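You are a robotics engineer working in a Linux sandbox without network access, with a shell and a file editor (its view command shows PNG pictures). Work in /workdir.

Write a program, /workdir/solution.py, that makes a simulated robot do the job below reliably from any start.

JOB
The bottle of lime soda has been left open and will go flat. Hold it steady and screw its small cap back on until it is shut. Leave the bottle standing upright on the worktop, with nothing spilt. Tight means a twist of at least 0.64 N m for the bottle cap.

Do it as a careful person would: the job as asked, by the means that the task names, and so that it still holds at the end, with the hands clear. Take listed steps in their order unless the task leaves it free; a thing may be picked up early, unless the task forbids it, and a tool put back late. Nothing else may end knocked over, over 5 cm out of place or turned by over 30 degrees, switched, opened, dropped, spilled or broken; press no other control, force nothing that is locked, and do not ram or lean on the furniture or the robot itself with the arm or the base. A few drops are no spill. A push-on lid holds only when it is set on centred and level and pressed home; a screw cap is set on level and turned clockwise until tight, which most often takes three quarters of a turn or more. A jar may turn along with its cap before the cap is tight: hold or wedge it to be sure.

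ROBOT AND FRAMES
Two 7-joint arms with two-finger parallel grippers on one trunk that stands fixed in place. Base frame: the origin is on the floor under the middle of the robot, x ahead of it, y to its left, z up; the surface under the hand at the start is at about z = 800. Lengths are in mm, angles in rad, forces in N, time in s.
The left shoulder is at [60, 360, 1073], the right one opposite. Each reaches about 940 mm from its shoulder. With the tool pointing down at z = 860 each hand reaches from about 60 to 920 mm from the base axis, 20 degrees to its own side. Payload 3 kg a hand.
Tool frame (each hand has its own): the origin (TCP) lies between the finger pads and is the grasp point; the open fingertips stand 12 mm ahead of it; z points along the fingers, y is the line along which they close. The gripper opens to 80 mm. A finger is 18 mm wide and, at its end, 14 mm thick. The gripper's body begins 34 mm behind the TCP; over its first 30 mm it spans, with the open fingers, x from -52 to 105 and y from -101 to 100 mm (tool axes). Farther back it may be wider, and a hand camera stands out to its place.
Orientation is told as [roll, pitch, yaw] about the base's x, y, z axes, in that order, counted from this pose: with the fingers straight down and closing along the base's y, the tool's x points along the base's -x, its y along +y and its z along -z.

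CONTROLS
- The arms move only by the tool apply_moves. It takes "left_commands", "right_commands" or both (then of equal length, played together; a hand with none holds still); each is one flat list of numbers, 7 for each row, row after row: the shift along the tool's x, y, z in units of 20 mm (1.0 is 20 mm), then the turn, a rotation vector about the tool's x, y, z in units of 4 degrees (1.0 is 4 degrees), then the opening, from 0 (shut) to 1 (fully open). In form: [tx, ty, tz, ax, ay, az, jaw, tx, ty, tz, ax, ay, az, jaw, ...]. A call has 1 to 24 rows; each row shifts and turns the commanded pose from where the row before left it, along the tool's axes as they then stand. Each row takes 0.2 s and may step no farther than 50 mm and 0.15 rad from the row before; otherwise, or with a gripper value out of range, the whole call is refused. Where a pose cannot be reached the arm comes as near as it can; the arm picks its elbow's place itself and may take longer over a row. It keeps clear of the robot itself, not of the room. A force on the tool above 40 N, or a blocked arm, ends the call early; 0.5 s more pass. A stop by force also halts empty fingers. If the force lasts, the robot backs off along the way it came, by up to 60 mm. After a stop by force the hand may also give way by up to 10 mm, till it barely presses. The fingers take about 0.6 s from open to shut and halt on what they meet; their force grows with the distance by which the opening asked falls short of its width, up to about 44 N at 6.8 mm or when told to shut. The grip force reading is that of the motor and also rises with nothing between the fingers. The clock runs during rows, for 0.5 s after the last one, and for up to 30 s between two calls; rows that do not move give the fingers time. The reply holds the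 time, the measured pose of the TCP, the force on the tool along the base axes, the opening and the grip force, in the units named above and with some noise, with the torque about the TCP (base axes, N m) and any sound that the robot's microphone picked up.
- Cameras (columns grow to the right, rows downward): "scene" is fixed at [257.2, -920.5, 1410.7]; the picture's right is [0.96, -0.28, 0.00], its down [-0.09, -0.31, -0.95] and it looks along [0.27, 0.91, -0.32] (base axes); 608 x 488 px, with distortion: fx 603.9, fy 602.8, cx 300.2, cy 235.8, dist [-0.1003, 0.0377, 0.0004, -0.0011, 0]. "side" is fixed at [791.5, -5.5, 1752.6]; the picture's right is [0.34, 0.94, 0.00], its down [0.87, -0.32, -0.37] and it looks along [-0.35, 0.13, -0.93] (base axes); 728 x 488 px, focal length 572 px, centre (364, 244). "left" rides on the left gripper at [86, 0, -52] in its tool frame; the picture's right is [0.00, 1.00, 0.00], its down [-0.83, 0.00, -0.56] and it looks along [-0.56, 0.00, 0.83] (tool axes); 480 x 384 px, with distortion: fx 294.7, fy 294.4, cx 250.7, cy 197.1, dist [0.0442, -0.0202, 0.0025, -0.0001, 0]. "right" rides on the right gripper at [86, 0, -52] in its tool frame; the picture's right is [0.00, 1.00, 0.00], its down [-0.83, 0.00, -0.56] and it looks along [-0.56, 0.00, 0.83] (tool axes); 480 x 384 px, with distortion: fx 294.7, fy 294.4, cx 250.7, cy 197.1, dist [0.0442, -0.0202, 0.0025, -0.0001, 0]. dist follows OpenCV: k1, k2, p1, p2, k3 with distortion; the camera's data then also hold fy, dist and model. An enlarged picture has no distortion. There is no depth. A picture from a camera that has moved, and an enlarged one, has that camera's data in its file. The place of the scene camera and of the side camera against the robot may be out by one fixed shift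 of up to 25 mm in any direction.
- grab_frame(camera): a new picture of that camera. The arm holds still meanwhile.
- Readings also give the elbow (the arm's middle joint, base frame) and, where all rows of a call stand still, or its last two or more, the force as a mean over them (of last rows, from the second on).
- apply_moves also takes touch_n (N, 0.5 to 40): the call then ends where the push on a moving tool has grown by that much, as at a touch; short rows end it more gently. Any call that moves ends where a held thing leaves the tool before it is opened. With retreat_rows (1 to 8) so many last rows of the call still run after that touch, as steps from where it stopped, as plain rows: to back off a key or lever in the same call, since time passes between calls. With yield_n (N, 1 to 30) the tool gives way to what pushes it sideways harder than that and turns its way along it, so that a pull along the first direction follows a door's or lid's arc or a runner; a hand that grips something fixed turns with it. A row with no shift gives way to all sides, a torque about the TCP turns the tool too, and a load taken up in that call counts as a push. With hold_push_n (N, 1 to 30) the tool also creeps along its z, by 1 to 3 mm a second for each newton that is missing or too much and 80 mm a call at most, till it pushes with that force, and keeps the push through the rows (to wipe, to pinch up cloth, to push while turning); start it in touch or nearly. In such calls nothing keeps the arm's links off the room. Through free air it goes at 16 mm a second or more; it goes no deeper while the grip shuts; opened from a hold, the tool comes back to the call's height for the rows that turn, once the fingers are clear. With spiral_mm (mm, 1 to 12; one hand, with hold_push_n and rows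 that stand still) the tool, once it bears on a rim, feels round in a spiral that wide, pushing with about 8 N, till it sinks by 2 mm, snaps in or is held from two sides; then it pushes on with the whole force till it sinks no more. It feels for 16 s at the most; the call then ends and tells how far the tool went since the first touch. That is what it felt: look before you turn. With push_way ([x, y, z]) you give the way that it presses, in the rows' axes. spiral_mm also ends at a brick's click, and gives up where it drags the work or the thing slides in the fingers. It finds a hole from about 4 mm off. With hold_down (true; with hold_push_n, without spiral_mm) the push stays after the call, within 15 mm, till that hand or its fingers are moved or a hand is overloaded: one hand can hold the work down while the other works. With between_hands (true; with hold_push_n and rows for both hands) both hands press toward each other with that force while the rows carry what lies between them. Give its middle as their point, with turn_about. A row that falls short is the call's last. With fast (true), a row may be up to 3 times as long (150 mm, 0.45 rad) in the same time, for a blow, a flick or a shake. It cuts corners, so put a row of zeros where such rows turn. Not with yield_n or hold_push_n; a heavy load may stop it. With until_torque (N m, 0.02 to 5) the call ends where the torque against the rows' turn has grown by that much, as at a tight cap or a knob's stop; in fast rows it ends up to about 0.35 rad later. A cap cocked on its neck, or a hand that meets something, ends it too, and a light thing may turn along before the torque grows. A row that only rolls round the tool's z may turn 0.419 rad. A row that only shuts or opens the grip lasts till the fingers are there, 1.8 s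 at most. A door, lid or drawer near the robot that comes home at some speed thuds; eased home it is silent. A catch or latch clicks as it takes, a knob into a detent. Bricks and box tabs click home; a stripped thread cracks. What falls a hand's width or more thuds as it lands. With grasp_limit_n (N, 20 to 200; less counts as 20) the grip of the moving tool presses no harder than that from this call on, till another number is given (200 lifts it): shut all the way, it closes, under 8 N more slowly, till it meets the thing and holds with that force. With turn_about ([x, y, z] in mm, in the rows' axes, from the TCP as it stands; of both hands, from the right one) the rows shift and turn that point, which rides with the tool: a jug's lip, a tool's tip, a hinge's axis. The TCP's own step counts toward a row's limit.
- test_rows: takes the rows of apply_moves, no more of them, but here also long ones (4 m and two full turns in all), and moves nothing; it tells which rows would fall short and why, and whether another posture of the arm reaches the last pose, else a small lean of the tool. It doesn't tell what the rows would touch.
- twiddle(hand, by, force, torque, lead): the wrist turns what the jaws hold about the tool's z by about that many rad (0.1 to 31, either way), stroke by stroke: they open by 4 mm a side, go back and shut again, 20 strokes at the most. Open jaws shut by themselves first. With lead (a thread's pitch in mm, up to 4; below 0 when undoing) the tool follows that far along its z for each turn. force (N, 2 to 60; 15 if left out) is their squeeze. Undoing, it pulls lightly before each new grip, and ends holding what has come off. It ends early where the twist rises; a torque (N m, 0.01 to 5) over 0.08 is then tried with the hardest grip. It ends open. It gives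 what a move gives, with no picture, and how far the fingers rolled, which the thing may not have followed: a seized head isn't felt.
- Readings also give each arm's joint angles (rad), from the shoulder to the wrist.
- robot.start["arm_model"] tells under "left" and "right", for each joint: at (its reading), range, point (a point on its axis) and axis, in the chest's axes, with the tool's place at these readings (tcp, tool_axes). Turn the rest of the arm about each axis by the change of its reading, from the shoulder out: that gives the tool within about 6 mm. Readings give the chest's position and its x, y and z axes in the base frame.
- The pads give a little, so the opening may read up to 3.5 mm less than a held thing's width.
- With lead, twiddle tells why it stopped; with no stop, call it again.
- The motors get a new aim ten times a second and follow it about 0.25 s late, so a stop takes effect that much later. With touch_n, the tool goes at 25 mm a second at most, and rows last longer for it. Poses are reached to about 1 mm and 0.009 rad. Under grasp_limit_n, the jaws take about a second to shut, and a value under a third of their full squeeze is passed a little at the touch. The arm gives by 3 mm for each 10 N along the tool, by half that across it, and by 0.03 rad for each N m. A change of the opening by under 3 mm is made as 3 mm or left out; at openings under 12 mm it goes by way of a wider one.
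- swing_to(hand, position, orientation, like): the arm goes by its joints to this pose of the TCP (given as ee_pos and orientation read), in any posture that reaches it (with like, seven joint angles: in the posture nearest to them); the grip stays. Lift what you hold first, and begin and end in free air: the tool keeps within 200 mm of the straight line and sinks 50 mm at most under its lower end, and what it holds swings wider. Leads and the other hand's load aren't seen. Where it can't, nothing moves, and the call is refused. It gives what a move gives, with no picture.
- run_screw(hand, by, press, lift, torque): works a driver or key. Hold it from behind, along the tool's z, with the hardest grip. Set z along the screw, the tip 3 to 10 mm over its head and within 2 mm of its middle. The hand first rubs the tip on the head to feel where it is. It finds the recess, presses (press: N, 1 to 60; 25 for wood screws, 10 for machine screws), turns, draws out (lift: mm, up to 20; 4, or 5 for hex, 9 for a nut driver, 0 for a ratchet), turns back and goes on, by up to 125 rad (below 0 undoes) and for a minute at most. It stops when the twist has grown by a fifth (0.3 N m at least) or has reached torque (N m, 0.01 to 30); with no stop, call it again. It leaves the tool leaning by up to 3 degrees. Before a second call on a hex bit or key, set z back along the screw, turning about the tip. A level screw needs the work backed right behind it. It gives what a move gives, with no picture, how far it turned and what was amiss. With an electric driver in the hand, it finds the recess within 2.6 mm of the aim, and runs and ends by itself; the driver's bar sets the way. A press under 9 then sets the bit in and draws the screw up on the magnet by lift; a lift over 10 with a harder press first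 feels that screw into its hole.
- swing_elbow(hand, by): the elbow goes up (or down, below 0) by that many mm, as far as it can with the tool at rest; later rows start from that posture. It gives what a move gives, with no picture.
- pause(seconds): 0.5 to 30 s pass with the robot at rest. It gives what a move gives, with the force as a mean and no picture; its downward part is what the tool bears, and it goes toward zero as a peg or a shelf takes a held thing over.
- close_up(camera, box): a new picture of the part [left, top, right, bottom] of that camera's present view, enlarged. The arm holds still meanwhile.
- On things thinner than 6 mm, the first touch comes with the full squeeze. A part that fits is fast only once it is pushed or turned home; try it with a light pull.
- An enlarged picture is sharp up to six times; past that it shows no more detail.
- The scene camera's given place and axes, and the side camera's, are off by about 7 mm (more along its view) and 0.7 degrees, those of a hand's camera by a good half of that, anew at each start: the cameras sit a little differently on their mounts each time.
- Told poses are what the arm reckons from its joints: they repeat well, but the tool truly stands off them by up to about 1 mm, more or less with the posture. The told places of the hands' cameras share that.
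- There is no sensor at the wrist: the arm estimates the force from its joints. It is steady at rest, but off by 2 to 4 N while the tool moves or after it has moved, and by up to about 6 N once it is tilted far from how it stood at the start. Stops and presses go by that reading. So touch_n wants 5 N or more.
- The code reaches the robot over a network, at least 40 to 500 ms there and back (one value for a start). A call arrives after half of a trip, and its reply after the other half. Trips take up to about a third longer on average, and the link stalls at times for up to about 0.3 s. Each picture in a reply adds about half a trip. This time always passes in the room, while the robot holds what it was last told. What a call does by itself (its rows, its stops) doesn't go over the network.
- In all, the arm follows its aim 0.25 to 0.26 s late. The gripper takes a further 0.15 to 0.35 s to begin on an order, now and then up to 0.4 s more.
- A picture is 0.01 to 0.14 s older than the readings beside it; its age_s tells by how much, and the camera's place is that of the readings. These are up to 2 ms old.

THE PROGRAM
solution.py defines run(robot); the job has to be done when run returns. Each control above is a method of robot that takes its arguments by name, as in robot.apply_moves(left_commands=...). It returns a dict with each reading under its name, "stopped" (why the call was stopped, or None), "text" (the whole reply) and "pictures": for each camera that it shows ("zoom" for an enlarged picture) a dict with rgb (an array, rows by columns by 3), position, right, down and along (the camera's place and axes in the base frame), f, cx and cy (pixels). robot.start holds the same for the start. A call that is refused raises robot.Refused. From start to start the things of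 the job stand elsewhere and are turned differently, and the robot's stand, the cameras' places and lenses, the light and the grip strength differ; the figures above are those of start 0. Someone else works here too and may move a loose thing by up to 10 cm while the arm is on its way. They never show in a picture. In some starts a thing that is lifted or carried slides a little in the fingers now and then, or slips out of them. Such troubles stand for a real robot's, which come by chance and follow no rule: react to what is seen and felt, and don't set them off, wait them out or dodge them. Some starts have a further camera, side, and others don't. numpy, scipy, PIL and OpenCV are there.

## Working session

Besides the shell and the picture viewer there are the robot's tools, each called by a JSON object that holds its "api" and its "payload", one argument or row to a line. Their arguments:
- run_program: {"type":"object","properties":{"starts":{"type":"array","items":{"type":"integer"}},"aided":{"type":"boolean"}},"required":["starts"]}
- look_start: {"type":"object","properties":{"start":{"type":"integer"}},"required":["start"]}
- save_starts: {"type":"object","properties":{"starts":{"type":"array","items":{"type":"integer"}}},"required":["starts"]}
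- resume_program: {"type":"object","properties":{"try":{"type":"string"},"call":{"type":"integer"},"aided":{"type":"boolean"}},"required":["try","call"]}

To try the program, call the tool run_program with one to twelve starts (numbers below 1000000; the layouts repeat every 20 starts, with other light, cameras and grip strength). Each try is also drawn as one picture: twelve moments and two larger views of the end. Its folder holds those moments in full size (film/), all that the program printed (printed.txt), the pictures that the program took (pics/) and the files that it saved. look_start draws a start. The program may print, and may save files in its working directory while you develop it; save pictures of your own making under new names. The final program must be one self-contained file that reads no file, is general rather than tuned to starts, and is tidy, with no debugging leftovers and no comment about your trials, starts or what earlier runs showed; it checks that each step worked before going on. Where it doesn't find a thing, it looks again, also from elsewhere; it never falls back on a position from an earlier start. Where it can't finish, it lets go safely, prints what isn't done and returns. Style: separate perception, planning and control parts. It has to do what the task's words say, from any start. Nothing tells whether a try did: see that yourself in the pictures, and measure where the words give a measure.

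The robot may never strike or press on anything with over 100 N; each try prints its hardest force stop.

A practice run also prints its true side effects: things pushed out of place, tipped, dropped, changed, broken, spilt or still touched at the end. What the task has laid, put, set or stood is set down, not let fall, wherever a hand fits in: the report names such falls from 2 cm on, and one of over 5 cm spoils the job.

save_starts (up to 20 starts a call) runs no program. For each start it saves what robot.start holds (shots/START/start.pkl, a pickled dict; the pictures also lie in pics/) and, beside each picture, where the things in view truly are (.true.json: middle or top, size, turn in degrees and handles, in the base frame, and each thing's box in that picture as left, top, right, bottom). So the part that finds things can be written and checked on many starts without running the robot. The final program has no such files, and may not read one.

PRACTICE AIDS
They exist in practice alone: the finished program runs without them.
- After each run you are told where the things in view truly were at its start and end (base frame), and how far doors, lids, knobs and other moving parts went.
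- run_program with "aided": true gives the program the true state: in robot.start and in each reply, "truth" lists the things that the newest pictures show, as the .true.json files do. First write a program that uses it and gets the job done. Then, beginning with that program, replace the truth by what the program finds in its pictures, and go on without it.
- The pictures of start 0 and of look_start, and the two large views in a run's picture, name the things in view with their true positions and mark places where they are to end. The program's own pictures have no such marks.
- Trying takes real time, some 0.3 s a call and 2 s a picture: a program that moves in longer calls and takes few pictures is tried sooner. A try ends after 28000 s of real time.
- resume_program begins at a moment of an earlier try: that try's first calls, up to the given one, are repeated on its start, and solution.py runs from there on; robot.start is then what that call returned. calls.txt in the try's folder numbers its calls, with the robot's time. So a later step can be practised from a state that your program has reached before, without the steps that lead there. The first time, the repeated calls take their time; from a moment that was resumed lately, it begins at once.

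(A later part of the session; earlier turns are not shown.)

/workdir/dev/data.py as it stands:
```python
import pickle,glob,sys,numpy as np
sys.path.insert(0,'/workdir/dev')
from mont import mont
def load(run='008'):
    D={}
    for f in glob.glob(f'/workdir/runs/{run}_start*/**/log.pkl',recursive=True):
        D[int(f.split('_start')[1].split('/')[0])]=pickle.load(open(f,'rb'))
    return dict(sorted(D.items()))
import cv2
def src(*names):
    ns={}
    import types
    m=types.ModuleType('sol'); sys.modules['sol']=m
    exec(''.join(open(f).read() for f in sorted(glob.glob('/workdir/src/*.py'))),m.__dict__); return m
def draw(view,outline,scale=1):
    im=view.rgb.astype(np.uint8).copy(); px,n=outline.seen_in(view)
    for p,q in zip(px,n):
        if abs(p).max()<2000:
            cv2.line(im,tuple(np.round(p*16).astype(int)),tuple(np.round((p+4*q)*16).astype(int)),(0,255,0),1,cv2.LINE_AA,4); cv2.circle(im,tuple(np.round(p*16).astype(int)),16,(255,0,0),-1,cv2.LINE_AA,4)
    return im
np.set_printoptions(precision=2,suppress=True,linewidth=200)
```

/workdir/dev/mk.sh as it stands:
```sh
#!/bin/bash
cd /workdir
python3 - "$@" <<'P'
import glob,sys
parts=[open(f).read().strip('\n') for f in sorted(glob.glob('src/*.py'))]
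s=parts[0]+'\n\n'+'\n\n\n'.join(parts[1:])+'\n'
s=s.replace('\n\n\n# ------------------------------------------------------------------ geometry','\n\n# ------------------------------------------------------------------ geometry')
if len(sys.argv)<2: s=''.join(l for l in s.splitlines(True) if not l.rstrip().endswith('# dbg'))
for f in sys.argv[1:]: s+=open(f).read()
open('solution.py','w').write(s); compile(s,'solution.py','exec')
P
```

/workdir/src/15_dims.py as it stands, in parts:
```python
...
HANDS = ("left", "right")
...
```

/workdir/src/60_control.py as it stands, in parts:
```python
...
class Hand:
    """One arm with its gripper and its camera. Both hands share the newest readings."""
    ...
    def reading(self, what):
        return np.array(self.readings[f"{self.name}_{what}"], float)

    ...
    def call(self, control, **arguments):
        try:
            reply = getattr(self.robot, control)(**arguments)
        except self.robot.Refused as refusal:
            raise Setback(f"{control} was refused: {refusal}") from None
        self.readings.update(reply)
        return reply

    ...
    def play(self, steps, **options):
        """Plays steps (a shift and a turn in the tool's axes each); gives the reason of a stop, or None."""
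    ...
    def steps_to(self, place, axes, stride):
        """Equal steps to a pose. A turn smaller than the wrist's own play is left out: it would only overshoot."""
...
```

```bash
cd /workdir; python3 dev/calls.py 019_start10 1 240 | sed 's/<<module>//; s/part_view<close_up<//' | grep -v "part_view<survey" | awk '$1>=58 && $1<=115' | cut -c1-235 | grep -v "find_\|mount" | head -60
```

```text
58 70.0 r grip<pick_cap<cap_bottle 1 {'grasp_limit_n': 200.0} [679.5, -80.4, 814.4] [0.002, -0.004, 0.424] F [0.6, -0.6, -0.5] T [-0.1, -0.16, -0.01] w 30.0 58.4   
59 70.8 r grip<pick_cap<cap_bottle 1 {} [679.5, -80.4, 814.4] [0.002, -0.004, 0.424] F [0.7, -0.8, -0.6] T [-0.09, -0.16, 0.0] w 30.0 58.2   
60 73.4 r move<draw_back<hover_over_neck 10 {} [679.1, -80.8, 1063.6] [0.002, -0.002, 0.424] F [0.6, -1.5, 0.1] T [0.12, -0.02, -0.11] w 30.0 58.1   
61 75.4 r move<hover_over_neck<seat_cap 11 {} [628.5, 60.2, 1063.7] [-0.004, 0.0, 0.63] F [-0.5, -0.5, -0.7] T [0.02, -0.17, -0.12] w 0.0 38.4  stopped in row 7 (right hand): the held thing left the tool; the commanded pose is now the 
62 76.8 r grip<stand_back 1 {'grasp_limit_n': 200.0} [628.6, 60.2, 1063.9] [-0.003, -0.002, 0.628] F [-0.3, -0.3, -0.2] T [0.0, -0.18, -0.13] w 79.9 0.1   
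63 77.6 r grip<stand_back 1 {} [628.6, 60.2, 1063.9] [-0.003, -0.002, 0.628] F [-0.3, -0.4, -0.2] T [0.01, -0.18, -0.12] w 79.9 0.1   
64 79.2 r move<rise<swing 5 {} [595.9, 36.8, 1219.8] [-0.003, -0.002, 0.628] F [0.2, -1.2, -1.9] T [0.17, -0.26, -0.05] w 79.9 0.1   
65 81.8 r swing<wait_at<stand_back 0 {} [419.6, -440.4, 1220.2] [0.0, 0.0, -0.003] F [-1.0, -1.2, -0.6] T [0.26, -0.16, -0.01] w 79.9 0.0   
66 83.0 l grip<leave_bottle<stand_back 1 {'grasp_limit_n': 200.0} [589.5, 166.2, 888.8] [2.983, 1.571, -1.389] F [0.2, -1.1, -0.5] T [-0.31, 0.23, 0.0] w 79.4 0.0   
67 83.8 l grip<leave_bottle<stand_back 1 {} [589.5, 166.2, 888.9] [3.004, 1.571, -1.366] F [0.3, -1.0, -0.5] T [-0.31, 0.24, 0.0] w 79.4 0.0   
68 85.4 l move<leave_bottle<stand_back 5 {} [560.3, 247.6, 888.2] [2.809, 1.571, -1.562] F [1.2, -1.2, -0.1] T [-0.37, 0.21, -0.29] w 79.4 0.1   
69 87.5 l move<draw_back<rise 8 {} [560.2, 248.6, 1064.0] [1.105, 1.571, 3.019] F [-0.5, -1.3, -1.5] T [-0.43, 0.31, 0.09] w 79.4 0.1   
70 89.1 l move<rise<leave_bottle 5 {} [560.3, 247.8, 1220.8] [1.15, 1.571, 3.063] F [-0.7, -0.4, -1.2] T [-0.67, 0.12, -0.16] w 79.4 0.0   
71 92.5 l swing<wait_at<survey 0 {} [560.3, 230.7, 1219.7] [0.0, 0.0, -0.001] F [-0.7, 0.0, -0.4] T [-0.19, 0.18, 0.11] w 79.4 0.1   
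72 94.2 r swing<wait_at<survey 0 {} [560.1, -229.6, 1220.4] [-0.002, 0.002, -0.002] F [-0.4, -1.4, -0.2] T [-0.01, -0.13, -0.03] w 79.9 0.0   
73 grab_frame whole_view<survey [('bottle o', [591.0, 163.0, 907.0], -9.0, 0)]
74 grab_frame whole_view<survey [('bottle o', [591.0, 163.0, 907.0], -9.0, 0)]
83 close_up measure_bottle [('bottle o', [591.0, 163.0, 907.0], -9.0, 0)]
84 close_up view_neck [('bottle o', [591.0, 163.0, 907.0], -9.0, 0)]
85 close_up measure_cap [('bottle o', [591.0, 163.0, 907.0], -9.0, 0)]
86 close_up measure_cap [('bottle o', [591.0, 163.0, 907.0], -9.0, 0)]
87 102.0 l swing<wait_at<make_room 0 {} [420.7, 439.6, 1219.7] [-0.002, 0.0, -0.001] F [0.7, -0.2, -1.7] T [-0.17, 0.22, 0.33] w 79.4 0.0   
88 105.7 r swing<grip_bottle<carry_bottle 0 {} [546.9, 5.7, 1220.5] [-3.033, 1.569, 1.409] F [-0.6, 1.1, -1.4] T [-0.42, 0.06, -0.17] w 79.9 0.1   
89 108.2 r move<grip_bottle<carry_bottle 9 {} [545.9, 4.6, 937.0] [2.737, 1.569, 0.897] F [-0.8, 1.0, 0.1] T [-0.59, 0.06, -0.08] w 79.9 0.2   
90 close_up measure_bottle [('bottle o', [591.0, 163.0, 907.0], -9.0, 0), ('bottle c', [640.0, 41.0, 808.0], 6.0, 0)]
91 109.6 r move<grip_bottle<carry_bottle 2 {} [562.7, 55.8, 938.5] [2.772, 1.569, 0.932] F [-0.1, 0.3, -1.3] T [-0.54, -0.17, 0.01] w 79.9 0.1   
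92 close_up measure_bottle [('bottle o', [591.0, 163.0, 907.0], -9.0, 0), ('bottle c', [640.0, 41.0, 808.0], 6.0, 0)]
93 110.9 r move<grip_bottle<carry_bottle 2 {} [576.0, 105.9, 938.0] [2.756, 1.569, 0.916] F [-0.5, 0.6, 0.3] T [-0.58, 0.03, -0.14] w 79.9 0.0   
94 close_up measure_bottle [('bottle o', [591.0, 163.0, 907.0], -9.0, 0), ('bottle c', [640.0, 41.0, 808.0], 6.0, 0)]
95 112.9 r move<grip_bottle<carry_bottle 5 {} [590.6, 158.5, 937.0] [2.698, 1.571, 0.859] F [-1.2, 2.2, -1.6] T [-0.54, -0.06, -0.18] w 79.9 0.1   
96 113.7 r move<grip_bottle<carry_bottle 1 {} [589.9, 158.5, 938.9] [2.646, 1.571, 0.804] F [-1.1, 2.5, -1.6] T [-0.55, -0.11, -0.26] w 79.9 0.0   
97 114.5 r move<grip_bottle<carry_bottle 1 {} [590.7, 159.4, 937.9] [2.552, 1.569, 0.712] F [-1.7, 2.7, -1.6] T [-0.53, -0.16, -0.3] w 79.9 0.0   
98 116.9 r grip<grip_bottle<carry_bottle 1 {'grasp_limit_n': 26.0} [590.7, 159.4, 938.0] [-2.681, 1.569, 1.765] F [-2.4, 2.9, -1.7] T [-0.46, -0.2, -0.26] w 58.3 20.8   
99 117.7 r grip<grip_bottle<carry_bottle 1 {} [590.6, 159.4, 938.0] [-2.873, 1.571, 1.572] F [-2.2, 2.9, -1.4] T [-0.51, -0.2, -0.26] w 58.3 22.1   
100 118.9 r move<carry_bottle<make_room 3 {} [590.7, 158.3, 946.7] [-2.306, 1.571, 2.14] F [-0.4, 1.9, -7.3] T [-0.54, -0.01, -0.42] w 58.1 22.5   
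101 121.9 r move<carry_bottle<make_room 12 {} [558.3, 19.3, 946.9] [-2.337, 1.571, 1.996] F [0.0, 1.6, -5.2] T [-0.44, -0.01, -0.26] w 57.0 21.5   
102 125.5 r move<carry_bottle<make_room 15 {} [648.5, -122.3, 946.9] [-1.801, 1.565, 2.424] F [-1.3, 2.3, -0.3] T [-0.36, 0.31, 0.01] w 57.0 22.4   
103 126.5 r feel<lower_onto<leave_bottle 4 {'touch_n': 6.0} [648.6, -122.5, 946.9] [-1.717, 1.567, 2.508] F [-0.9, 1.9, -1.7] T [-0.36, 0.14, -0.04] w 57.0 22.6  stopped in row 2 (right hand): the force on the tool changed by as much a
104 127.7 r grip<leave_bottle<carry_bottle 1 {'grasp_limit_n': 200.0} [648.4, -122.9, 947.0] [1.679, 1.571, -0.38] F [-0.1, 0.9, -0.9] T [-0.66, -0.12, -0.03] w 79.9 0.0   
105 128.5 r grip<leave_bottle<carry_bottle 1 {} [648.4, -122.9, 947.0] [1.74, 1.571, -0.32] F [-0.1, 0.9, -0.7] T [-0.67, -0.11, -0.02] w 79.9 0.2   
106 130.3 r move<leave_bottle<carry_bottle 5 {} [607.9, -199.6, 946.5] [1.649, 1.571, -0.41] F [-2.0, -0.6, 0.2] T [-0.62, -0.17, -0.32] w 79.9 0.1   
107 131.9 r move<draw_back<rise 5 {} [607.7, -199.1, 1063.8] [-0.187, 1.571, -2.245] F [0.1, 1.5, -1.5] T [-0.6, -0.21, -0.22] w 79.9 0.1   
108 133.5 r move<rise<leave_bottle 5 {} [608.2, -198.1, 1220.8] [0.283, 1.569, -1.775] F [-0.6, 1.7, -1.0] T [-0.55, -0.03, -0.36] w 79.9 0.0   
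109 135.0 r swing<grip_bottle<cap_bottle 0 {} [600.1, -274.9, 1219.8] [1.704, 1.571, -0.178] F [-0.6, 1.6, -0.9] T [-0.29, 0.17, -0.26] w 79.9 0.1   
110 137.6 r move<grip_bottle<cap_bottle 10 {} [599.9, -274.3, 888.0] [2.302, 1.565, 0.421] F [-1.2, 0.2, -0.2] T [-0.46, -0.03, -0.16] w 79.9 0.1   
111 close_up measure_bottle [('bottle o', [637.0, -138.0, 832.0], -23.0, 90), ('bottle c', [650.0, 39.0, 808.0], 20.0, 0)]
112 140.3 r move<draw_back<rise 8 {} [601.1, -274.1, 1063.5] [0.215, 1.571, -1.668] F [-1.6, 1.5, -0.7] T [-0.45, 0.16, -0.5] w 79.9 0.1   
113 141.9 r move<rise<leave_bottle 5 {} [600.8, -274.3, 1221.3] [0.197, 1.569, -1.684] F [-0.6, 1.2, -0.9] T [-0.49, -0.04, -0.34] w 79.9 0.0   
114 145.2 r swing<wait_at<survey 0 {} [560.4, -230.2, 1219.7] [-0.002, -0.004, 0.002] F [-0.2, -1.3, -1.0] T [0.03, -0.12, -0.26] w 79.9 0.0   
115 146.8 l swing<wait_at<survey 0 {} [560.7, 228.8, 1219.9] [0.002, 0.002, -0.001] F [-0.4, -0.1, -0.4] T [-0.24, 0.12, 0.07] w 79.4 0.0   
```

```bash
cd /workdir; cat > dev/xlib.py <<'E'

np.set_printoptions(precision=2, suppress=True, linewidth=200)
def things(r):
    t = r.get('truth') or []
    return {x['name']: x for x in (t['things'] if isinstance(t, dict) else t)}
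def resume(robot):
    readings = dict(robot.start); pics = {}
    for n in HANDS:
        r = robot.grab_frame(camera=n); pics.update(r['pictures']); readings.update(r)
    readings['pictures'] = pics
    if 'arm_model' not in readings: readings['arm_model'] = ARM
    hands = [Hand(robot, readings, n) for n in HANDS]
    for h in hands: h.opening = 1.0 if h.width > 76 else 0.0
    return hands
def tell(hand, tag='', cam='scene'):
    t = things(hand.call('grab_frame', camera=cam))
    print(tag, hand.readings['time'], hand.place, 'F', hand.reading('contact_force'), 'w', hand.width, hand.reading('gripper_force'),
          [(n[7:10], x['centre'], x['yaw'], x['tilt']) for n, x in t.items() if 'bottle' in n])
E
cat > dev/x3.py <<'E'
def run(robot):
    print('arm_model' in robot.start)
    left, right = resume(robot)
    tell(left, 'start', 'left')
    left.play(left.steps_to(np.array([618.1, -42.1, 947]), left.axes, 12.0)); tell(left, 'a', 'left')
    for i in range(4):
        left.play(left.steps_to(left.place + [2.5, 26, 0], left.axes, 12.0)); tell(left, 'b', 'left')
    tell(left, 'scene')
E
dev/mk.sh dev/xlib.py dev/x3.py
```

```text
(no output)
```

{"api": "resume_program", "payload": {
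  "try": "019_start3",
  "call": 32,
  "aided": true
}}

```text
start 3: the program ran to its end; ended at 38 s after 14 calls; force stops 0; side effects: soda bottle was pushed out of place; soda bottle is still touched; picture: runs/020_start3/film.png
truly, at the start (base frame, mm): bottle of lime soda middle [611.0, -67.0, 907.0], turned -18.0 degrees
truly, at the end (base frame, mm): bottle of lime soda middle [634.0, 44.0, 909.0], turned -22.0 degrees; bottle cap middle [730.0, -80.0, 808.0], turned 0.0 degrees; coaster middle [880.0, -80.0, 803.0], turned 10.0 degrees
truly, parts that move: top drawer slides from 0 (shut) to 360 (open) mm: 0 at the start, 0 to 0 on the way, 0 at the end; kettle switch turns from 0 (shut) to 14 (open) degrees: 0 at the start, 0 to 0 on the way, 0 at the end
True
start 29.1 [611.3 -62.9 947.5] F [-1.  -0.7 -5. ] w 57.6 22.6 [('of ', [613.0, -66.0, 916.0], -19.0, 0), ('cap', [730.0, -80.0, 808.0], 0.0, 0)]
a 31.3 [617.7 -42.4 949.1] F [-3.  -1.4  2.8] w 57.6 22.8 [('of ', [619.0, -50.0, 909.0], -22.0, 5), ('cap', [730.0, -80.0, 808.0], 0.0, 0)]
b 32.7 [619.7 -17.  949.7] F [-2.3 -2.6  2.1] w 57.6 21.9 [('of ', [622.0, -29.0, 910.0], -23.0, 11), ('cap', [730.0, -80.0, 808.0], 0.0, 0)]
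b 34.7 [622.8  10.8 948.6] F [-1.8 -1.3  2.2] w 57.2 23.3 [('of ', [627.0, -5.0, 910.0], -23.0, 16), ('cap', [730.0, -80.0, 808.0], 0.0, 0)]
b 36.1 [624.8  36.7 946.8] F [-1.3 -0.9 -3.2] w 56.8 23.0 [('of ', [631.0, 19.0, 909.0], -23.0, 20), ('cap', [730.0, -80.0, 808.0], 0.0, 0)]
b 37.4 [627.7  62.4 947.1] F [-1.2 -1.8 -1.2] w 56.8 22.7 [('of ', [634.0, 45.0, 909.0], -22.0, 20), ('cap', [730.0, -80.0, 808.0], 0.0, 0)]
scene 37.4 [627.7  62.4 947.1] F [-1.2 -1.8 -1.2] w 56.8 22.7 [('of ', [634.0, 44.0, 909.0], -22.0, 20), ('cap', [730.0, -80.0, 808.0], 0.0, 0)]
```

```bash
cd /workdir; ls; ls src dev; wc -l src/*; cat dev/mk.sh; cat src/10_head* src/15_dims* src/20_geom* src/30_view*
```

```text
dev
pics
runs
shots
solution.py
src
start0
dev:
ba.py
ba2.py
base.py
calls.py
data.py
e1.py
e10.py
e2.py
e3.py
e4.py
e5.py
e6.py
e7.py
e8.py
e9.py
kin.py
left.png
mk.sh
mont.py
right.png
scene.png
show.py
t1.py
t10.py
t11.py
t12.py
t13.py
t14.py
t2.py
t3.py
t4.py
t5.py
t6.py
t7.py
t8.py
t9.py
tail.py
v.png
x1.py
x2.py
x3.py
xlib.py

src:
10_head.py
15_dims.py
20_geom.py
30_view.py
40_things.py
50_plan.py
60_control.py
70_job.py
   15 src/10_head.py
   18 src/15_dims.py
   58 src/20_geom.py
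  180 src/30_view.py
  242 src/40_things.py
  279 src/50_plan.py
  187 src/60_control.py
  347 src/70_job.py
 1326 total
#!/bin/bash
cd /workdir
python3 - "$@" <<'P'
import glob,sys
parts=[open(f).read().strip('\n') for f in sorted(glob.glob('src/*.py'))]
s=parts[0]+'\n\n'+'\n\n\n'.join(parts[1:])+'\n'
s=s.replace('\n\n\n# ------------------------------------------------------------------ geometry','\n\n# ------------------------------------------------------------------ geometry')
if len(sys.argv)<2: s=''.join(l for l in s.splitlines(True) if not l.rstrip().endswith('# dbg'))
for f in sys.argv[1:]: s+=open(f).read()
open('solution.py','w').write(s); compile(s,'solution.py','exec')
P
"""Screws the cap back onto an open soda bottle with two arms.

One hand holds the bottle from the side, and first brings it within the other arm's reach if need be.
The other hand picks the cap up from above, sets it on the neck and turns it until the twist shows it tight.
The parts of this file: dimensions, geometry, perception, planning, control, and the job's steps.
Lengths are in mm, angles in rad, forces in N and torques in N m; places are in the base frame.
"""
from dataclasses import dataclass

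import cv2
import numpy as np
from scipy import ndimage
from scipy.optimize import least_squares
from scipy.spatial.transform import Rotation

# ------------------------------------------------------------------ dimensions

WORKTOP = 800.0                 # its rough height; each thing's own height is taken from the pictures
HANDS = ("left", "right")

# The bottle, with heights counted from its foot. The ring is the white one that stays on the neck.
BOTTLE_RADIUS, BOTTLE_HEIGHT = 32.0, 214.0
LABEL_RADIUS = 32.3
LABEL_BANDS = ((81.2, 95.4), (137.1, 142.3))
RING_OUTER, RING_INNER, RING_LOW, RING_TOP = 15.2, 13.1, 195.2, 198.7

# The cap, with heights counted from its open edge. Its top edge is rounded, so its outline is a little lower.
CAP_RADIUS, CAP_HEIGHT = 15.7, 16.0
CAP_CROWN_RADIUS, CAP_CROWN_HEIGHT = 15.35, 15.5
CAP_BELOW = 14.4                # its open edge, from the TCP of a hand whose fingertips just clear the worktop
CAP_SEATED, CAP_SHUT = 206.5, 201.0     # its open edge over the bottle's foot: just set on, and screwed down
THREAD_LEAD = 2.9
TIGHT = 0.64
# ------------------------------------------------------------------ geometry

UP = np.array([0.0, 0.0, 1.0])
FINGERS_DOWN = np.diag([-1.0, 1.0, -1.0])


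def unit(v):
    return v / np.linalg.norm(v, axis=-1, keepdims=True)


def turn(axis, angle):
    """The matrix of a turn about a unit axis."""
    x, y, z = axis
    k = np.array([[0.0, -z, y], [z, 0.0, -x], [-y, x, 0.0]])
    return np.eye(3) + np.sin(angle) * k + (1.0 - np.cos(angle)) * k @ k


def bearing(v):
    return float(np.arctan2(v[1], v[0]))


def way(heading):
    return np.array([np.cos(heading), np.sin(heading), 0.0])


def at_height(place, z):
    return np.array([place[0], place[1], z], float)


def apart(a, b):
    """The distance between places, seen from above."""
    return np.linalg.norm(np.asarray(a)[..., :2] - np.asarray(b)[..., :2], axis=-1)


def axes_of(orientation):
    """The tool's axes for a roll, pitch and yaw."""
    return Rotation.from_euler("xyz", orientation).as_matrix() @ FINGERS_DOWN


def orientation_of(axes):
    """The roll, pitch and yaw of the tool's axes; with the fingers level, where they are ambiguous, the roll is 0."""
    spin = axes @ FINGERS_DOWN
    upright = np.hypot(spin[2, 1], spin[2, 2])
    roll = np.arctan2(spin[2, 1], spin[2, 2]) if upright > 1e-6 else 0.0
    yaw = bearing(np.cross(spin @ turn([1.0, 0.0, 0.0], -roll)[:, 1], UP))
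    return [float(roll), float(np.arctan2(-spin[2, 0], upright)), float(yaw)]


def from_above(heading, lean=0.0):
    """Tool axes with the fingers down, or leaning forward, and the camera looking toward the heading."""
    return turn(UP, heading) @ turn([0.0, 1.0, 0.0], -lean) @ FINGERS_DOWN


def from_side(heading):
    """Tool axes with the fingers level toward the heading and the camera on top."""
    return np.column_stack([UP, np.cross(way(heading), UP), way(heading)])


# ------------------------------------------------------------------ perception: pictures and outlines

WHITE, PURPLE = 0, 1


def told_pose(picture):
    """A camera's told place, and its right, down and along as rows."""
    axes = Rotation.from_matrix([picture["right"], picture["down"], picture["along"]]).as_matrix()
    return np.array(picture["position"], float), axes


class Mount:
    """The tool's pose in its camera's told axes, and the shift and turn by which the camera truly sits off."""

    def __init__(self, picture, tcp, tool):
        position, axes = told_pose(picture)
        self.tcp, self.tool = axes @ (tcp - position), axes @ tool
        self.error, self.support = np.zeros(6), 0.0


class View:
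    """A picture from a hand's camera, with the poses of the camera and of the tool."""

    def __init__(self, picture, mount):
        self.rgb = np.asarray(picture["rgb"], np.float32)
        position, axes = told_pose(picture)
        self.tcp, self.tool = position + mount.tcp @ axes, axes.T @ mount.tool
        self.position = position + mount.error[:3] @ axes
        self.axes = Rotation.from_rotvec(mount.error[3:]).as_matrix() @ axes
        self.focal = np.array([picture["f"], picture.get("fy", picture["f"])], float)
        self.centre = np.array([picture["cx"], picture["cy"]], float)
        self.dist = np.asarray(picture.get("dist", np.zeros(5)), float)
        self.size = np.array(self.rgb.shape[1::-1])
        red, green, blue = cv2.split(cv2.GaussianBlur(self.rgb, (0, 0), 1.0))
        self.channels = np.stack([self.rgb.min(axis=2),
                                  400.0 * (np.minimum(red, blue) - green) / (red + green + blue + 40.0)])

    def project(self, points):
        """Columns and rows of points; those behind the camera fall far outside the picture."""
        local = (np.asarray(points, float) - self.position) @ self.axes.T
        depth = np.maximum(local[..., 2], 1e-3)
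        x, y = np.clip(local[..., 0] / depth, -9, 9), np.clip(local[..., 1] / depth, -9, 9)
        k1, k2, p1, p2, k3 = self.dist
        r2 = np.minimum(x * x + y * y, 1.5)
        radial = 1.0 + k1 * r2 + k2 * r2 ** 2 + k3 * r2 ** 3
        bent = np.stack([x * radial + 2 * p1 * x * y + p2 * (r2 + 2 * x * x),
                         y * radial + 2 * p2 * x * y + p1 * (r2 + 2 * y * y)], axis=-1)
        return np.where(local[..., 2:] > 1.0, bent * self.focal + self.centre, -1e4)

    def on_level(self, pixel, z):
        """Where the ray through a pixel meets the height z, or None."""
        flat = (np.asarray(pixel, float) - self.centre) / self.focal
        x, y = cv2.undistortPoints(flat.reshape(1, 1, 2), np.eye(3), self.dist)[0, 0]
        ray = np.array([x, y, 1.0]) @ self.axes
        reach = (z - self.position[2]) / ray[2] if abs(ray[2]) > 0.05 else -1.0
        return self.position + reach * ray if reach > 0 else None

    def shows(self, pixels, border=3):
        return np.all((pixels >= border) & (pixels < self.size - border), axis=-1)

    def pixels_per_mm(self, point):
        return self.focal[0] / max((point - self.position) @ self.axes[2], 1.0)


@dataclass
class Outline:
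    """Points on a thing's edges, the edges' directions, points on their stronger side, and the channel to use."""
    points: np.ndarray
    tangents: np.ndarray
    inner: np.ndarray
    channel: np.ndarray

    @staticmethod
    def join(*parts):
        return Outline(*(np.concatenate([getattr(part, name) for part in parts])
                         for name in ("points", "tangents", "inner", "channel")))

    def placed(self, origin, axes=np.eye(3)):
        return Outline(self.points @ axes.T + origin, self.tangents @ axes.T,
                       self.inner @ axes.T + origin, self.channel)

    def seen_in(self, view):
        """The points' pixels and the unit normals toward the stronger side."""
        pixels = view.project(self.points)
        along = view.project(self.points + 0.1 * self.tangents) - pixels
        normals = along[:, ::-1] * [1.0, -1.0] / (np.linalg.norm(along, axis=1, keepdims=True) + 1e-9)
        side = np.sum(normals * (view.project(self.inner) - pixels), axis=1)
        return pixels, normals * np.where(side < 0, -1.0, 1.0)[:, None]


def line_edge(start, end, inward, count, channel=WHITE):
    points = np.linspace(start, end, count)
    tangent = unit(np.subtract(end, start, dtype=float))
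    return Outline(points, np.tile(tangent, (count, 1)), points + inward, np.full(count, channel))


def arc_edge(radius, z, angles, inward, channel=WHITE):
    """Part of a circle about the z axis; inward is the step (outward, up) to the stronger side."""
    out = np.column_stack([np.cos(angles), np.sin(angles), np.zeros(len(angles))])
    points = radius * out + z * UP
    return Outline(points, np.cross(UP, out), points + inward[0] * out + inward[1] * UP,
                   np.full(len(angles), channel))


def flank_edges(radius, low, high, eye, count, channel=WHITE):
    """The two sides of a cylinder about the z axis, as seen from the eye."""
    half = np.arccos(min(radius / max(np.hypot(eye[0], eye[1]), 1e-6), 1.0))
    outs = [way(bearing(eye) + side * half) for side in (-1, 1)]
    return Outline.join(*(line_edge(radius * out + low * UP, radius * out + high * UP, -out, count, channel)
                          for out in outs))


@dataclass
class Fit:
    """A fitted shape's values, and the share of its edge points that the picture bears out."""
    values: np.ndarray
    support: float


def sample(layers, channel, pixels):
    index = np.broadcast_to(channel.reshape((-1,) + (1,) * (pixels.ndim - 2)), pixels.shape[:-1])
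    return ndimage.map_coordinates(layers, [index, pixels[..., 1], pixels[..., 0]], order=1, mode="nearest")


def slope_across(view, channel, pixels, normals, blur):
    """How fast each point's channel rises along its normal, at an array of pixels for each point."""
    layers = ndimage.gaussian_filter(view.channels, (0, blur, blur))
    step = normals[:, None, :]
    rise = sample(layers, channel, pixels + step) - sample(layers, channel, pixels - step)
    return rise * view.shows(pixels)


def best_overlay(view, outline, reach):
    """The outline's pixels, shifted by up to reach mm and scaled a little so as to lie best on the edges."""
    pixels, normals = outline.seen_in(view)
    reach = reach * view.pixels_per_mm(outline.points.mean(axis=0))
    stride = max(reach / 20.0, 1.0)
    steps = np.arange(-reach, reach + 0.1, stride)
    shifts = np.stack(np.meshgrid(steps, steps), axis=-1).reshape(-1, 1, 2)
    middle = pixels.mean(axis=0)
    trials = np.concatenate([middle + scale * (pixels - middle) + shifts for scale in np.linspace(0.91, 1.09, 7)])
    slope = slope_across(view, outline.channel, trials.transpose(1, 0, 2), normals, max(stride, 1.2))
    return trials[np.argmax(np.tanh(slope / 15.0).sum(axis=0))]


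def nearest_edges(view, channel, pixels, normals, reach):
    """For each point, the distance along its normal to the clearest edge within reach, and that edge's slope."""
    steps = np.arange(-reach, reach + 0.01, 0.25)
    slope = slope_across(view, channel, pixels[:, None] + steps[:, None] * normals[:, None], normals, 1.0)
    peak = np.zeros(slope.shape, bool)
    peak[:, 1:-1] = (slope[:, 1:-1] >= slope[:, :-2]) & (slope[:, 1:-1] > slope[:, 2:])
    best = np.argmax(slope * peak * np.exp(-0.5 * (steps / reach) ** 2), axis=1)
    return steps[best], (slope * peak)[np.arange(len(best)), best]


def fit_outline(view, shape, guess, spread, reach):
    """Fits shape(values), an Outline, to the edges in a view.

    The values start at guess and are held to it as far as spread says; the outline may lie off by reach mm.
    """
    guess, spread = np.asarray(guess, float), np.asarray(spread, float)
    outline = shape(guess)
    pixels, normals = best_overlay(view, outline, reach), outline.seen_in(view)[1]
    values = guess
    for search, softness in ((6.0, 50.0), (6.0, 1.5), (4.0, 1.0), (2.5, 0.7)):
        offset, slope = nearest_edges(view, outline.channel, pixels, normals, search)
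        edges = pixels + offset[:, None] * normals
        weights = np.sqrt(np.clip(slope / 20.0, 0.0, 1.0))

        def cost(trial):
            miss = np.sum((view.project(shape(trial).points) - edges) * normals, axis=1)
            return np.concatenate([weights * softness * np.arctan(miss / softness), (trial - guess) / spread])

        values = least_squares(cost, values, x_scale=spread, max_nfev=15).x
        pixels, normals = shape(values).seen_in(view)
    slack = max(1.5, 0.45 * view.pixels_per_mm(outline.points.mean(axis=0)))
    borne_out = (np.abs(np.sum((pixels - edges) * normals, axis=1)) < slack) & (slope > 4.0)
    return Fit(values, float(borne_out.mean()))
```

```bash
cd /workdir; cat src/40_things*
```

```text
# ------------------------------------------------------------------ perception: the things

def finger_outline(width):
    """The edges of the white plates on the fingers at that opening, in the tool frame."""
    front, tip, heel = 9.0, 10.4, -5.2
    inner, outer, step, knee = width / 2 + np.array([9.1, 14.0, 7.7, 15.4])
    return Outline.join(*(edge for s in (-1.0, 1.0) for edge in (
        line_edge([front, s * inner, heel + 2], [front, s * inner, tip - 1.5], [0, s, 0], 14),
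        line_edge([front, s * outer, heel + 2], [front, s * outer, tip - 3], [0, -s, 0], 10),
        line_edge([front, s * (inner + 1.2), tip], [front, s * (outer - 2), tip], [0, 0, -1], 6),
        line_edge([front - 2, s * step, heel], [3 - front, s * step, heel], [0, s, 0], 12),
        line_edge([front, s * (knee + 1), heel - 1.5], [front, s * (knee + 4.7), heel - 7], [0, -s, 0], 8))))


def cap_outline(eye):
    """The silhouette of a cap whose open edge is centred on the origin; eye is the camera in that frame."""
    half = np.arccos(min(CAP_RADIUS / max(np.hypot(eye[0], eye[1]), 1e-6), 1.0))
    near = bearing(eye) + np.linspace(-1, 1, 24) * (half - 0.15)
    far = bearing(eye) + np.pi + np.linspace(-1, 1, 28) * (np.pi - half - 0.1)
    return Outline.join(arc_edge(CAP_RADIUS, 0.0, near, (-1.0, 0.5)),
                        arc_edge(CAP_CROWN_RADIUS, CAP_CROWN_HEIGHT, far, (-1.0, -0.5)),
                        flank_edges(CAP_RADIUS, 3.0, 12.0, eye, 6))


def ring_outline(eye, whole):
    """The edges of the neck's ring, seen from above; unless whole, only the half that a cap over it leaves."""
    near = bearing(eye) + np.linspace(-1.3, 1.3, 24)
    parts = [arc_edge(RING_OUTER, RING_LOW, near, (-1.0, 0.5)), arc_edge(RING_INNER, RING_TOP, near, (1.0, 0.0))]
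    if whole:
        parts.append(arc_edge(RING_OUTER, RING_TOP, bearing(eye) + np.linspace(1.6, 2 * np.pi - 1.6, 28), (-1, -0.5)))
    return Outline.join(*parts)


def label_outline(eye):
    """The edges of the label's purple bands and of its white middle, for a bottle whose foot is at the origin."""
    near = bearing(eye) + np.linspace(-1.1, 1.1, 13)
    parts = [flank_edges(LABEL_RADIUS, LABEL_BANDS[0][1] + 4, LABEL_BANDS[1][0] - 4, eye, 10),
             flank_edges(LABEL_RADIUS, LABEL_BANDS[0][0] + 3, LABEL_BANDS[0][1] - 3, eye, 4, PURPLE)]
    for low, high in LABEL_BANDS:
        parts += [arc_edge(LABEL_RADIUS, low, near, (0.0, 1.0), PURPLE),
                  arc_edge(LABEL_RADIUS, high, near, (0.0, -1.0), PURPLE)]
    return Outline.join(*parts)


def fit_mount_error(view, width):
    """The shift and turn by which a camera sits off from the view's pose, judged by the open fingers in it."""
    fingers = finger_outline(width)

    def shape(error):
        spin = Rotation.from_rotvec(error[3:] @ view.axes).as_matrix()
        return fingers.placed(view.position + spin @ (view.tcp - view.position - error[:3] @ view.axes), spin @ view.tool)

    return fit_outline(view, shape, np.zeros(6), [3.0, 3.0, 4.0, 0.008, 0.008, 0.012], 12.0)


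def fit_upright(view, outline, place, rise, reach):
    """Fits the place of an upright round thing, given as outline(eye); its height may be off by about rise."""
    return fit_outline(view, lambda at: outline(view.position - at).placed(at), place, [reach, reach, rise], reach)


def fit_neck(view, foot, whole=False):
    return fit_upright(view, lambda eye: ring_outline(eye, whole), foot, 0.02, 6.0)


def fit_capped_neck(view, foot):
    """Fits x and y of the neck, and the height of the cap's open edge over the bottle's foot."""
    def shape(values):
        neck = np.array([values[0], values[1], foot[2]])
        edge = neck + values[2] * UP
        ring = arc_edge(RING_OUTER, RING_LOW, bearing(view.position - neck) + np.linspace(-1.2, 1.2, 30), (-1.0, 0.5))
        return Outline.join(ring.placed(neck), cap_outline(view.position - edge).placed(edge))

    fits = [fit_outline(view, shape, [foot[0], foot[1], height], [6.0, 6.0, 2.0], 8.0)
            for height in (CAP_SHUT, CAP_SEATED)]
    return max(fits, key=lambda fit: fit.support)


@dataclass
class HeldCap:
    """Where the middle of a held cap's open edge lies in the tool frame, and its tilt about the line of the grip."""
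    x: float
    y: float
    z: float
    tilt: float

    def edge(self, tcp, axes):
        return tcp + axes @ [self.x, self.y, self.z]

    def axes(self, axes):
        return axes @ turn([0.0, 1.0, 0.0], self.tilt) @ FINGERS_DOWN

    def pose_at(self, edge, heading):
        """The tool's pose that holds the cap level there."""
        axes = from_above(heading) @ turn([0.0, 1.0, 0.0], -self.tilt)
        return edge - axes @ [self.x, self.y, self.z], axes


def fit_held_cap(view):
    def shape(values):
        cap = HeldCap(*values)
        edge, own = cap.edge(view.tcp, view.tool), cap.axes(view.tool)
        return cap_outline((view.position - edge) @ own).placed(edge, own)

    return fit_outline(view, shape, [0.0, 0.0, CAP_BELOW, 0.0], [3.0, 1.0, 2.0, 0.1], 6.0)


def spot_bottle(view):
    """The foot of the place on the worktop that best explains the purple in a picture, or None."""
    purple = view.channels[PURPLE]
    rows, columns = np.nonzero(ndimage.binary_opening(purple > np.median(purple) + 25.0, np.ones((2, 2))))
    feet = []
    for index in np.linspace(0, len(rows) - 1, min(len(rows), 60)).astype(int):
        point = view.on_level((columns[index], rows[index]), WORKTOP + np.mean(LABEL_BANDS[0]))
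        if point is not None:
            facing = bearing(point - view.position)
            feet += [at_height(point + LABEL_RADIUS * way(facing + side), WORKTOP) for side in (-0.8, 0.0, 0.8)]
    if not feet:
        return None
    feet = np.array(feet)
    toward = np.arctan2(*(view.position - feet)[:, 1::-1].T)[:, None] + np.linspace(-1.0, 1.0, 7)
    wall = feet[:, None] + LABEL_RADIUS * np.stack([np.cos(toward), np.sin(toward), 0 * toward], axis=-1)

    def purple_at(z):
        pixels = view.project(wall + z * UP)
        values = sample(view.channels, np.full(len(feet), PURPLE), pixels) - np.median(purple)
        return np.mean(np.clip(values / 40.0, 0.0, 1.0) * view.shows(pixels), axis=1)

    lower, upper = (purple_at(np.mean(band)) for band in LABEL_BANDS)
    score = lower + 0.7 * upper - purple_at(np.mean(LABEL_BANDS) + 4.0) - purple_at(LABEL_BANDS[0][0] - 14.0)
    return feet[np.argmax(score)] if score.max() > 0.45 else None


def silhouette(view, points, grow=0):
    """A mask of the pixels within the points' convex hull."""
    mask = np.zeros(view.rgb.shape[:2], np.uint8)
    pixels = view.project(points)
    pixels = pixels[np.all(np.abs(pixels) < 5000, axis=1)].astype(np.int32)
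    if len(pixels) > 2:
        cv2.fillConvexPoly(mask, cv2.convexHull(pixels), 1)
    return cv2.dilate(mask, np.ones((2 * grow + 1, 2 * grow + 1), np.uint8)) > 0


def cylinder_points(foot, radius, height):
    rim = arc_edge(radius, 0.0, np.linspace(0, 2 * np.pi, 24, endpoint=False), (0, 0)).points + foot
    return np.concatenate([rim, rim + height * UP])


def bottle_mask(view, foot):
    return silhouette(view, np.concatenate([cylinder_points(foot, BOTTLE_RADIUS + 4, 165.0),
                                            cylinder_points(foot, RING_OUTER + 4, BOTTLE_HEIGHT)]), 5)


def finger_mask(view):
    """A mask of the pixels that the hand's own open fingers take up."""
    corners = np.array([[x, y, z] for x in (-12, 12) for y, z in ((37, 14), (57, 14), (37, -30), (80, -30))], float)
    return np.any([silhouette(view, corners * [1, s, 1] @ view.tool.T + view.tcp, 7) for s in (-1, 1)], axis=0)


def spot_caps(view, hidden):
    """Places on the worktop of white blobs that have about the cap's size, the likeliest first."""
    white = cv2.GaussianBlur(view.channels[WHITE], (0, 0), 1.0)
    ground = float(np.percentile(white, 35))
    found = []
    for threshold in (ground + 30.0, ground + 60.0, ground + 100.0):
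        count, labels, stats, middles = cv2.connectedComponentsWithStats((white > threshold).astype(np.uint8))
        for index in np.flatnonzero(stats[1:, cv2.CC_STAT_AREA] >= 40) + 1:
            middle = view.on_level(middles[index], WORKTOP + CAP_HEIGHT / 2)
            if middle is None or np.linalg.norm(middle - view.position) > 1000.0:
                continue
            place = at_height(middle, WORKTOP)
            expected, blob = silhouette(view, cylinder_points(place, CAP_RADIUS, CAP_HEIGHT)), labels == index
            overlap = np.sum(expected & blob) / np.sum(expected | blob)
            colour = view.rgb[blob].mean(axis=0)
            if overlap > 0.55 and colour.min() > 0.68 * colour.max() and hidden[blob].mean() < 0.6:
                found.append((overlap, place))
    places = []
    for _, place in sorted(found, key=lambda entry: -entry[0]):
        if all(apart(place, other) > CAP_RADIUS for other in places):
            places.append(place)
    return places


def busy_pixels(view, valid):
    """A mask of what is not bare worktop: brighter, coloured, or with fine edges as clear glass has."""
    soft = cv2.GaussianBlur(view.rgb, (0, 0), 1.5)
    shade = soft.mean(axis=2)
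    ground = np.median(soft[valid & (shade <= np.percentile(shade[valid], 70))], axis=0)
    tone = np.log((soft + 0.5 * ground + 8.0) / (1.5 * ground + 8.0))
    unlike = (tone.mean(axis=2) > 0.75) | (np.ptp(tone, axis=2) > 0.35)
    grey = np.log(view.rgb.mean(axis=2) + 0.5 * ground.mean() + 5.0)
    detail = cv2.GaussianBlur(grey, (0, 0), 0.9) - cv2.GaussianBlur(grey, (0, 0), 1.8)
    energy = np.sqrt(cv2.GaussianBlur(detail ** 2, (0, 0), 2.5))
    edgy = (energy > 2.1 * np.median(energy[valid & ~unlike])) & valid
    span = 2 * int(0.05 * view.focal[0]) + 1
    disc = cv2.getStructuringElement(cv2.MORPH_ELLIPSE, (span, span))
    padded = np.pad(edgy.astype(np.uint8), span)
    return unlike | (cv2.morphologyEx(padded, cv2.MORPH_CLOSE, disc)[span:-span, span:-span] > 0)


class WorktopMap:
    """Where the worktop is bare and where something stands on it, the bottle and the cap aside."""
    CELL = 5.0
    CORNER = np.array([300.0, -700.0])
    SHAPE = (180, 280)

    def __init__(self, views, bottle, cap):
        cells = np.stack(np.indices(self.SHAPE), axis=-1) * self.CELL + self.CORNER
        cells = np.concatenate([cells, np.full(self.SHAPE + (1,), WORKTOP)], axis=-1)
        seen, busy = np.zeros(self.SHAPE), np.zeros(self.SHAPE)
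        for view in views:
            valid = ~finger_mask(view) & ~bottle_mask(view, bottle)
            pixels = view.project(cells)
            column, row = np.moveaxis(np.clip(np.round(pixels), 0, view.size - 1).astype(int), -1, 0)
            usable = view.shows(pixels, 8) & valid[row, column]
            seen += usable
            busy += usable & busy_pixels(view, valid)[row, column]
        taken = ndimage.binary_opening(busy > 0.55 * seen)
        if cap is not None:
            taken &= apart(cells, cap) > 45.0
        bare = ~taken & ((seen > 0) | (apart(cells, bottle) < 130.0))
        labels, _ = ndimage.label(ndimage.binary_opening(bare, iterations=2))
        bare = labels == np.argmax(np.bincount(labels[labels > 0], minlength=2))
        hull = np.zeros(self.SHAPE, np.uint8)
        cv2.fillConvexPoly(hull, cv2.convexHull(np.argwhere(bare & (seen > 0))[:, ::-1].astype(np.int32)), 1)
        behind_edge = np.maximum.accumulate(hull, axis=0) > 0
        things = taken & ndimage.binary_erosion(behind_edge, iterations=5, border_value=1)
        self._room = ndimage.distance_transform_edt(bare & behind_edge) * self.CELL
        self._gap = ndimage.distance_transform_edt(~things) * self.CELL

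    def _read(self, table, places):
        index = (np.asarray(places, float)[..., :2] - self.CORNER) / self.CELL
        return ndimage.map_coordinates(table, np.moveaxis(np.atleast_2d(index), -1, 0), order=1, mode="nearest")

    def room(self, places):
        """The radius of bare worktop around each place."""
        return self._read(self._room, places)

    def gap(self, places):
        """The distance from each place to the nearest thing on the worktop."""
        return self._read(self._gap, places)
```

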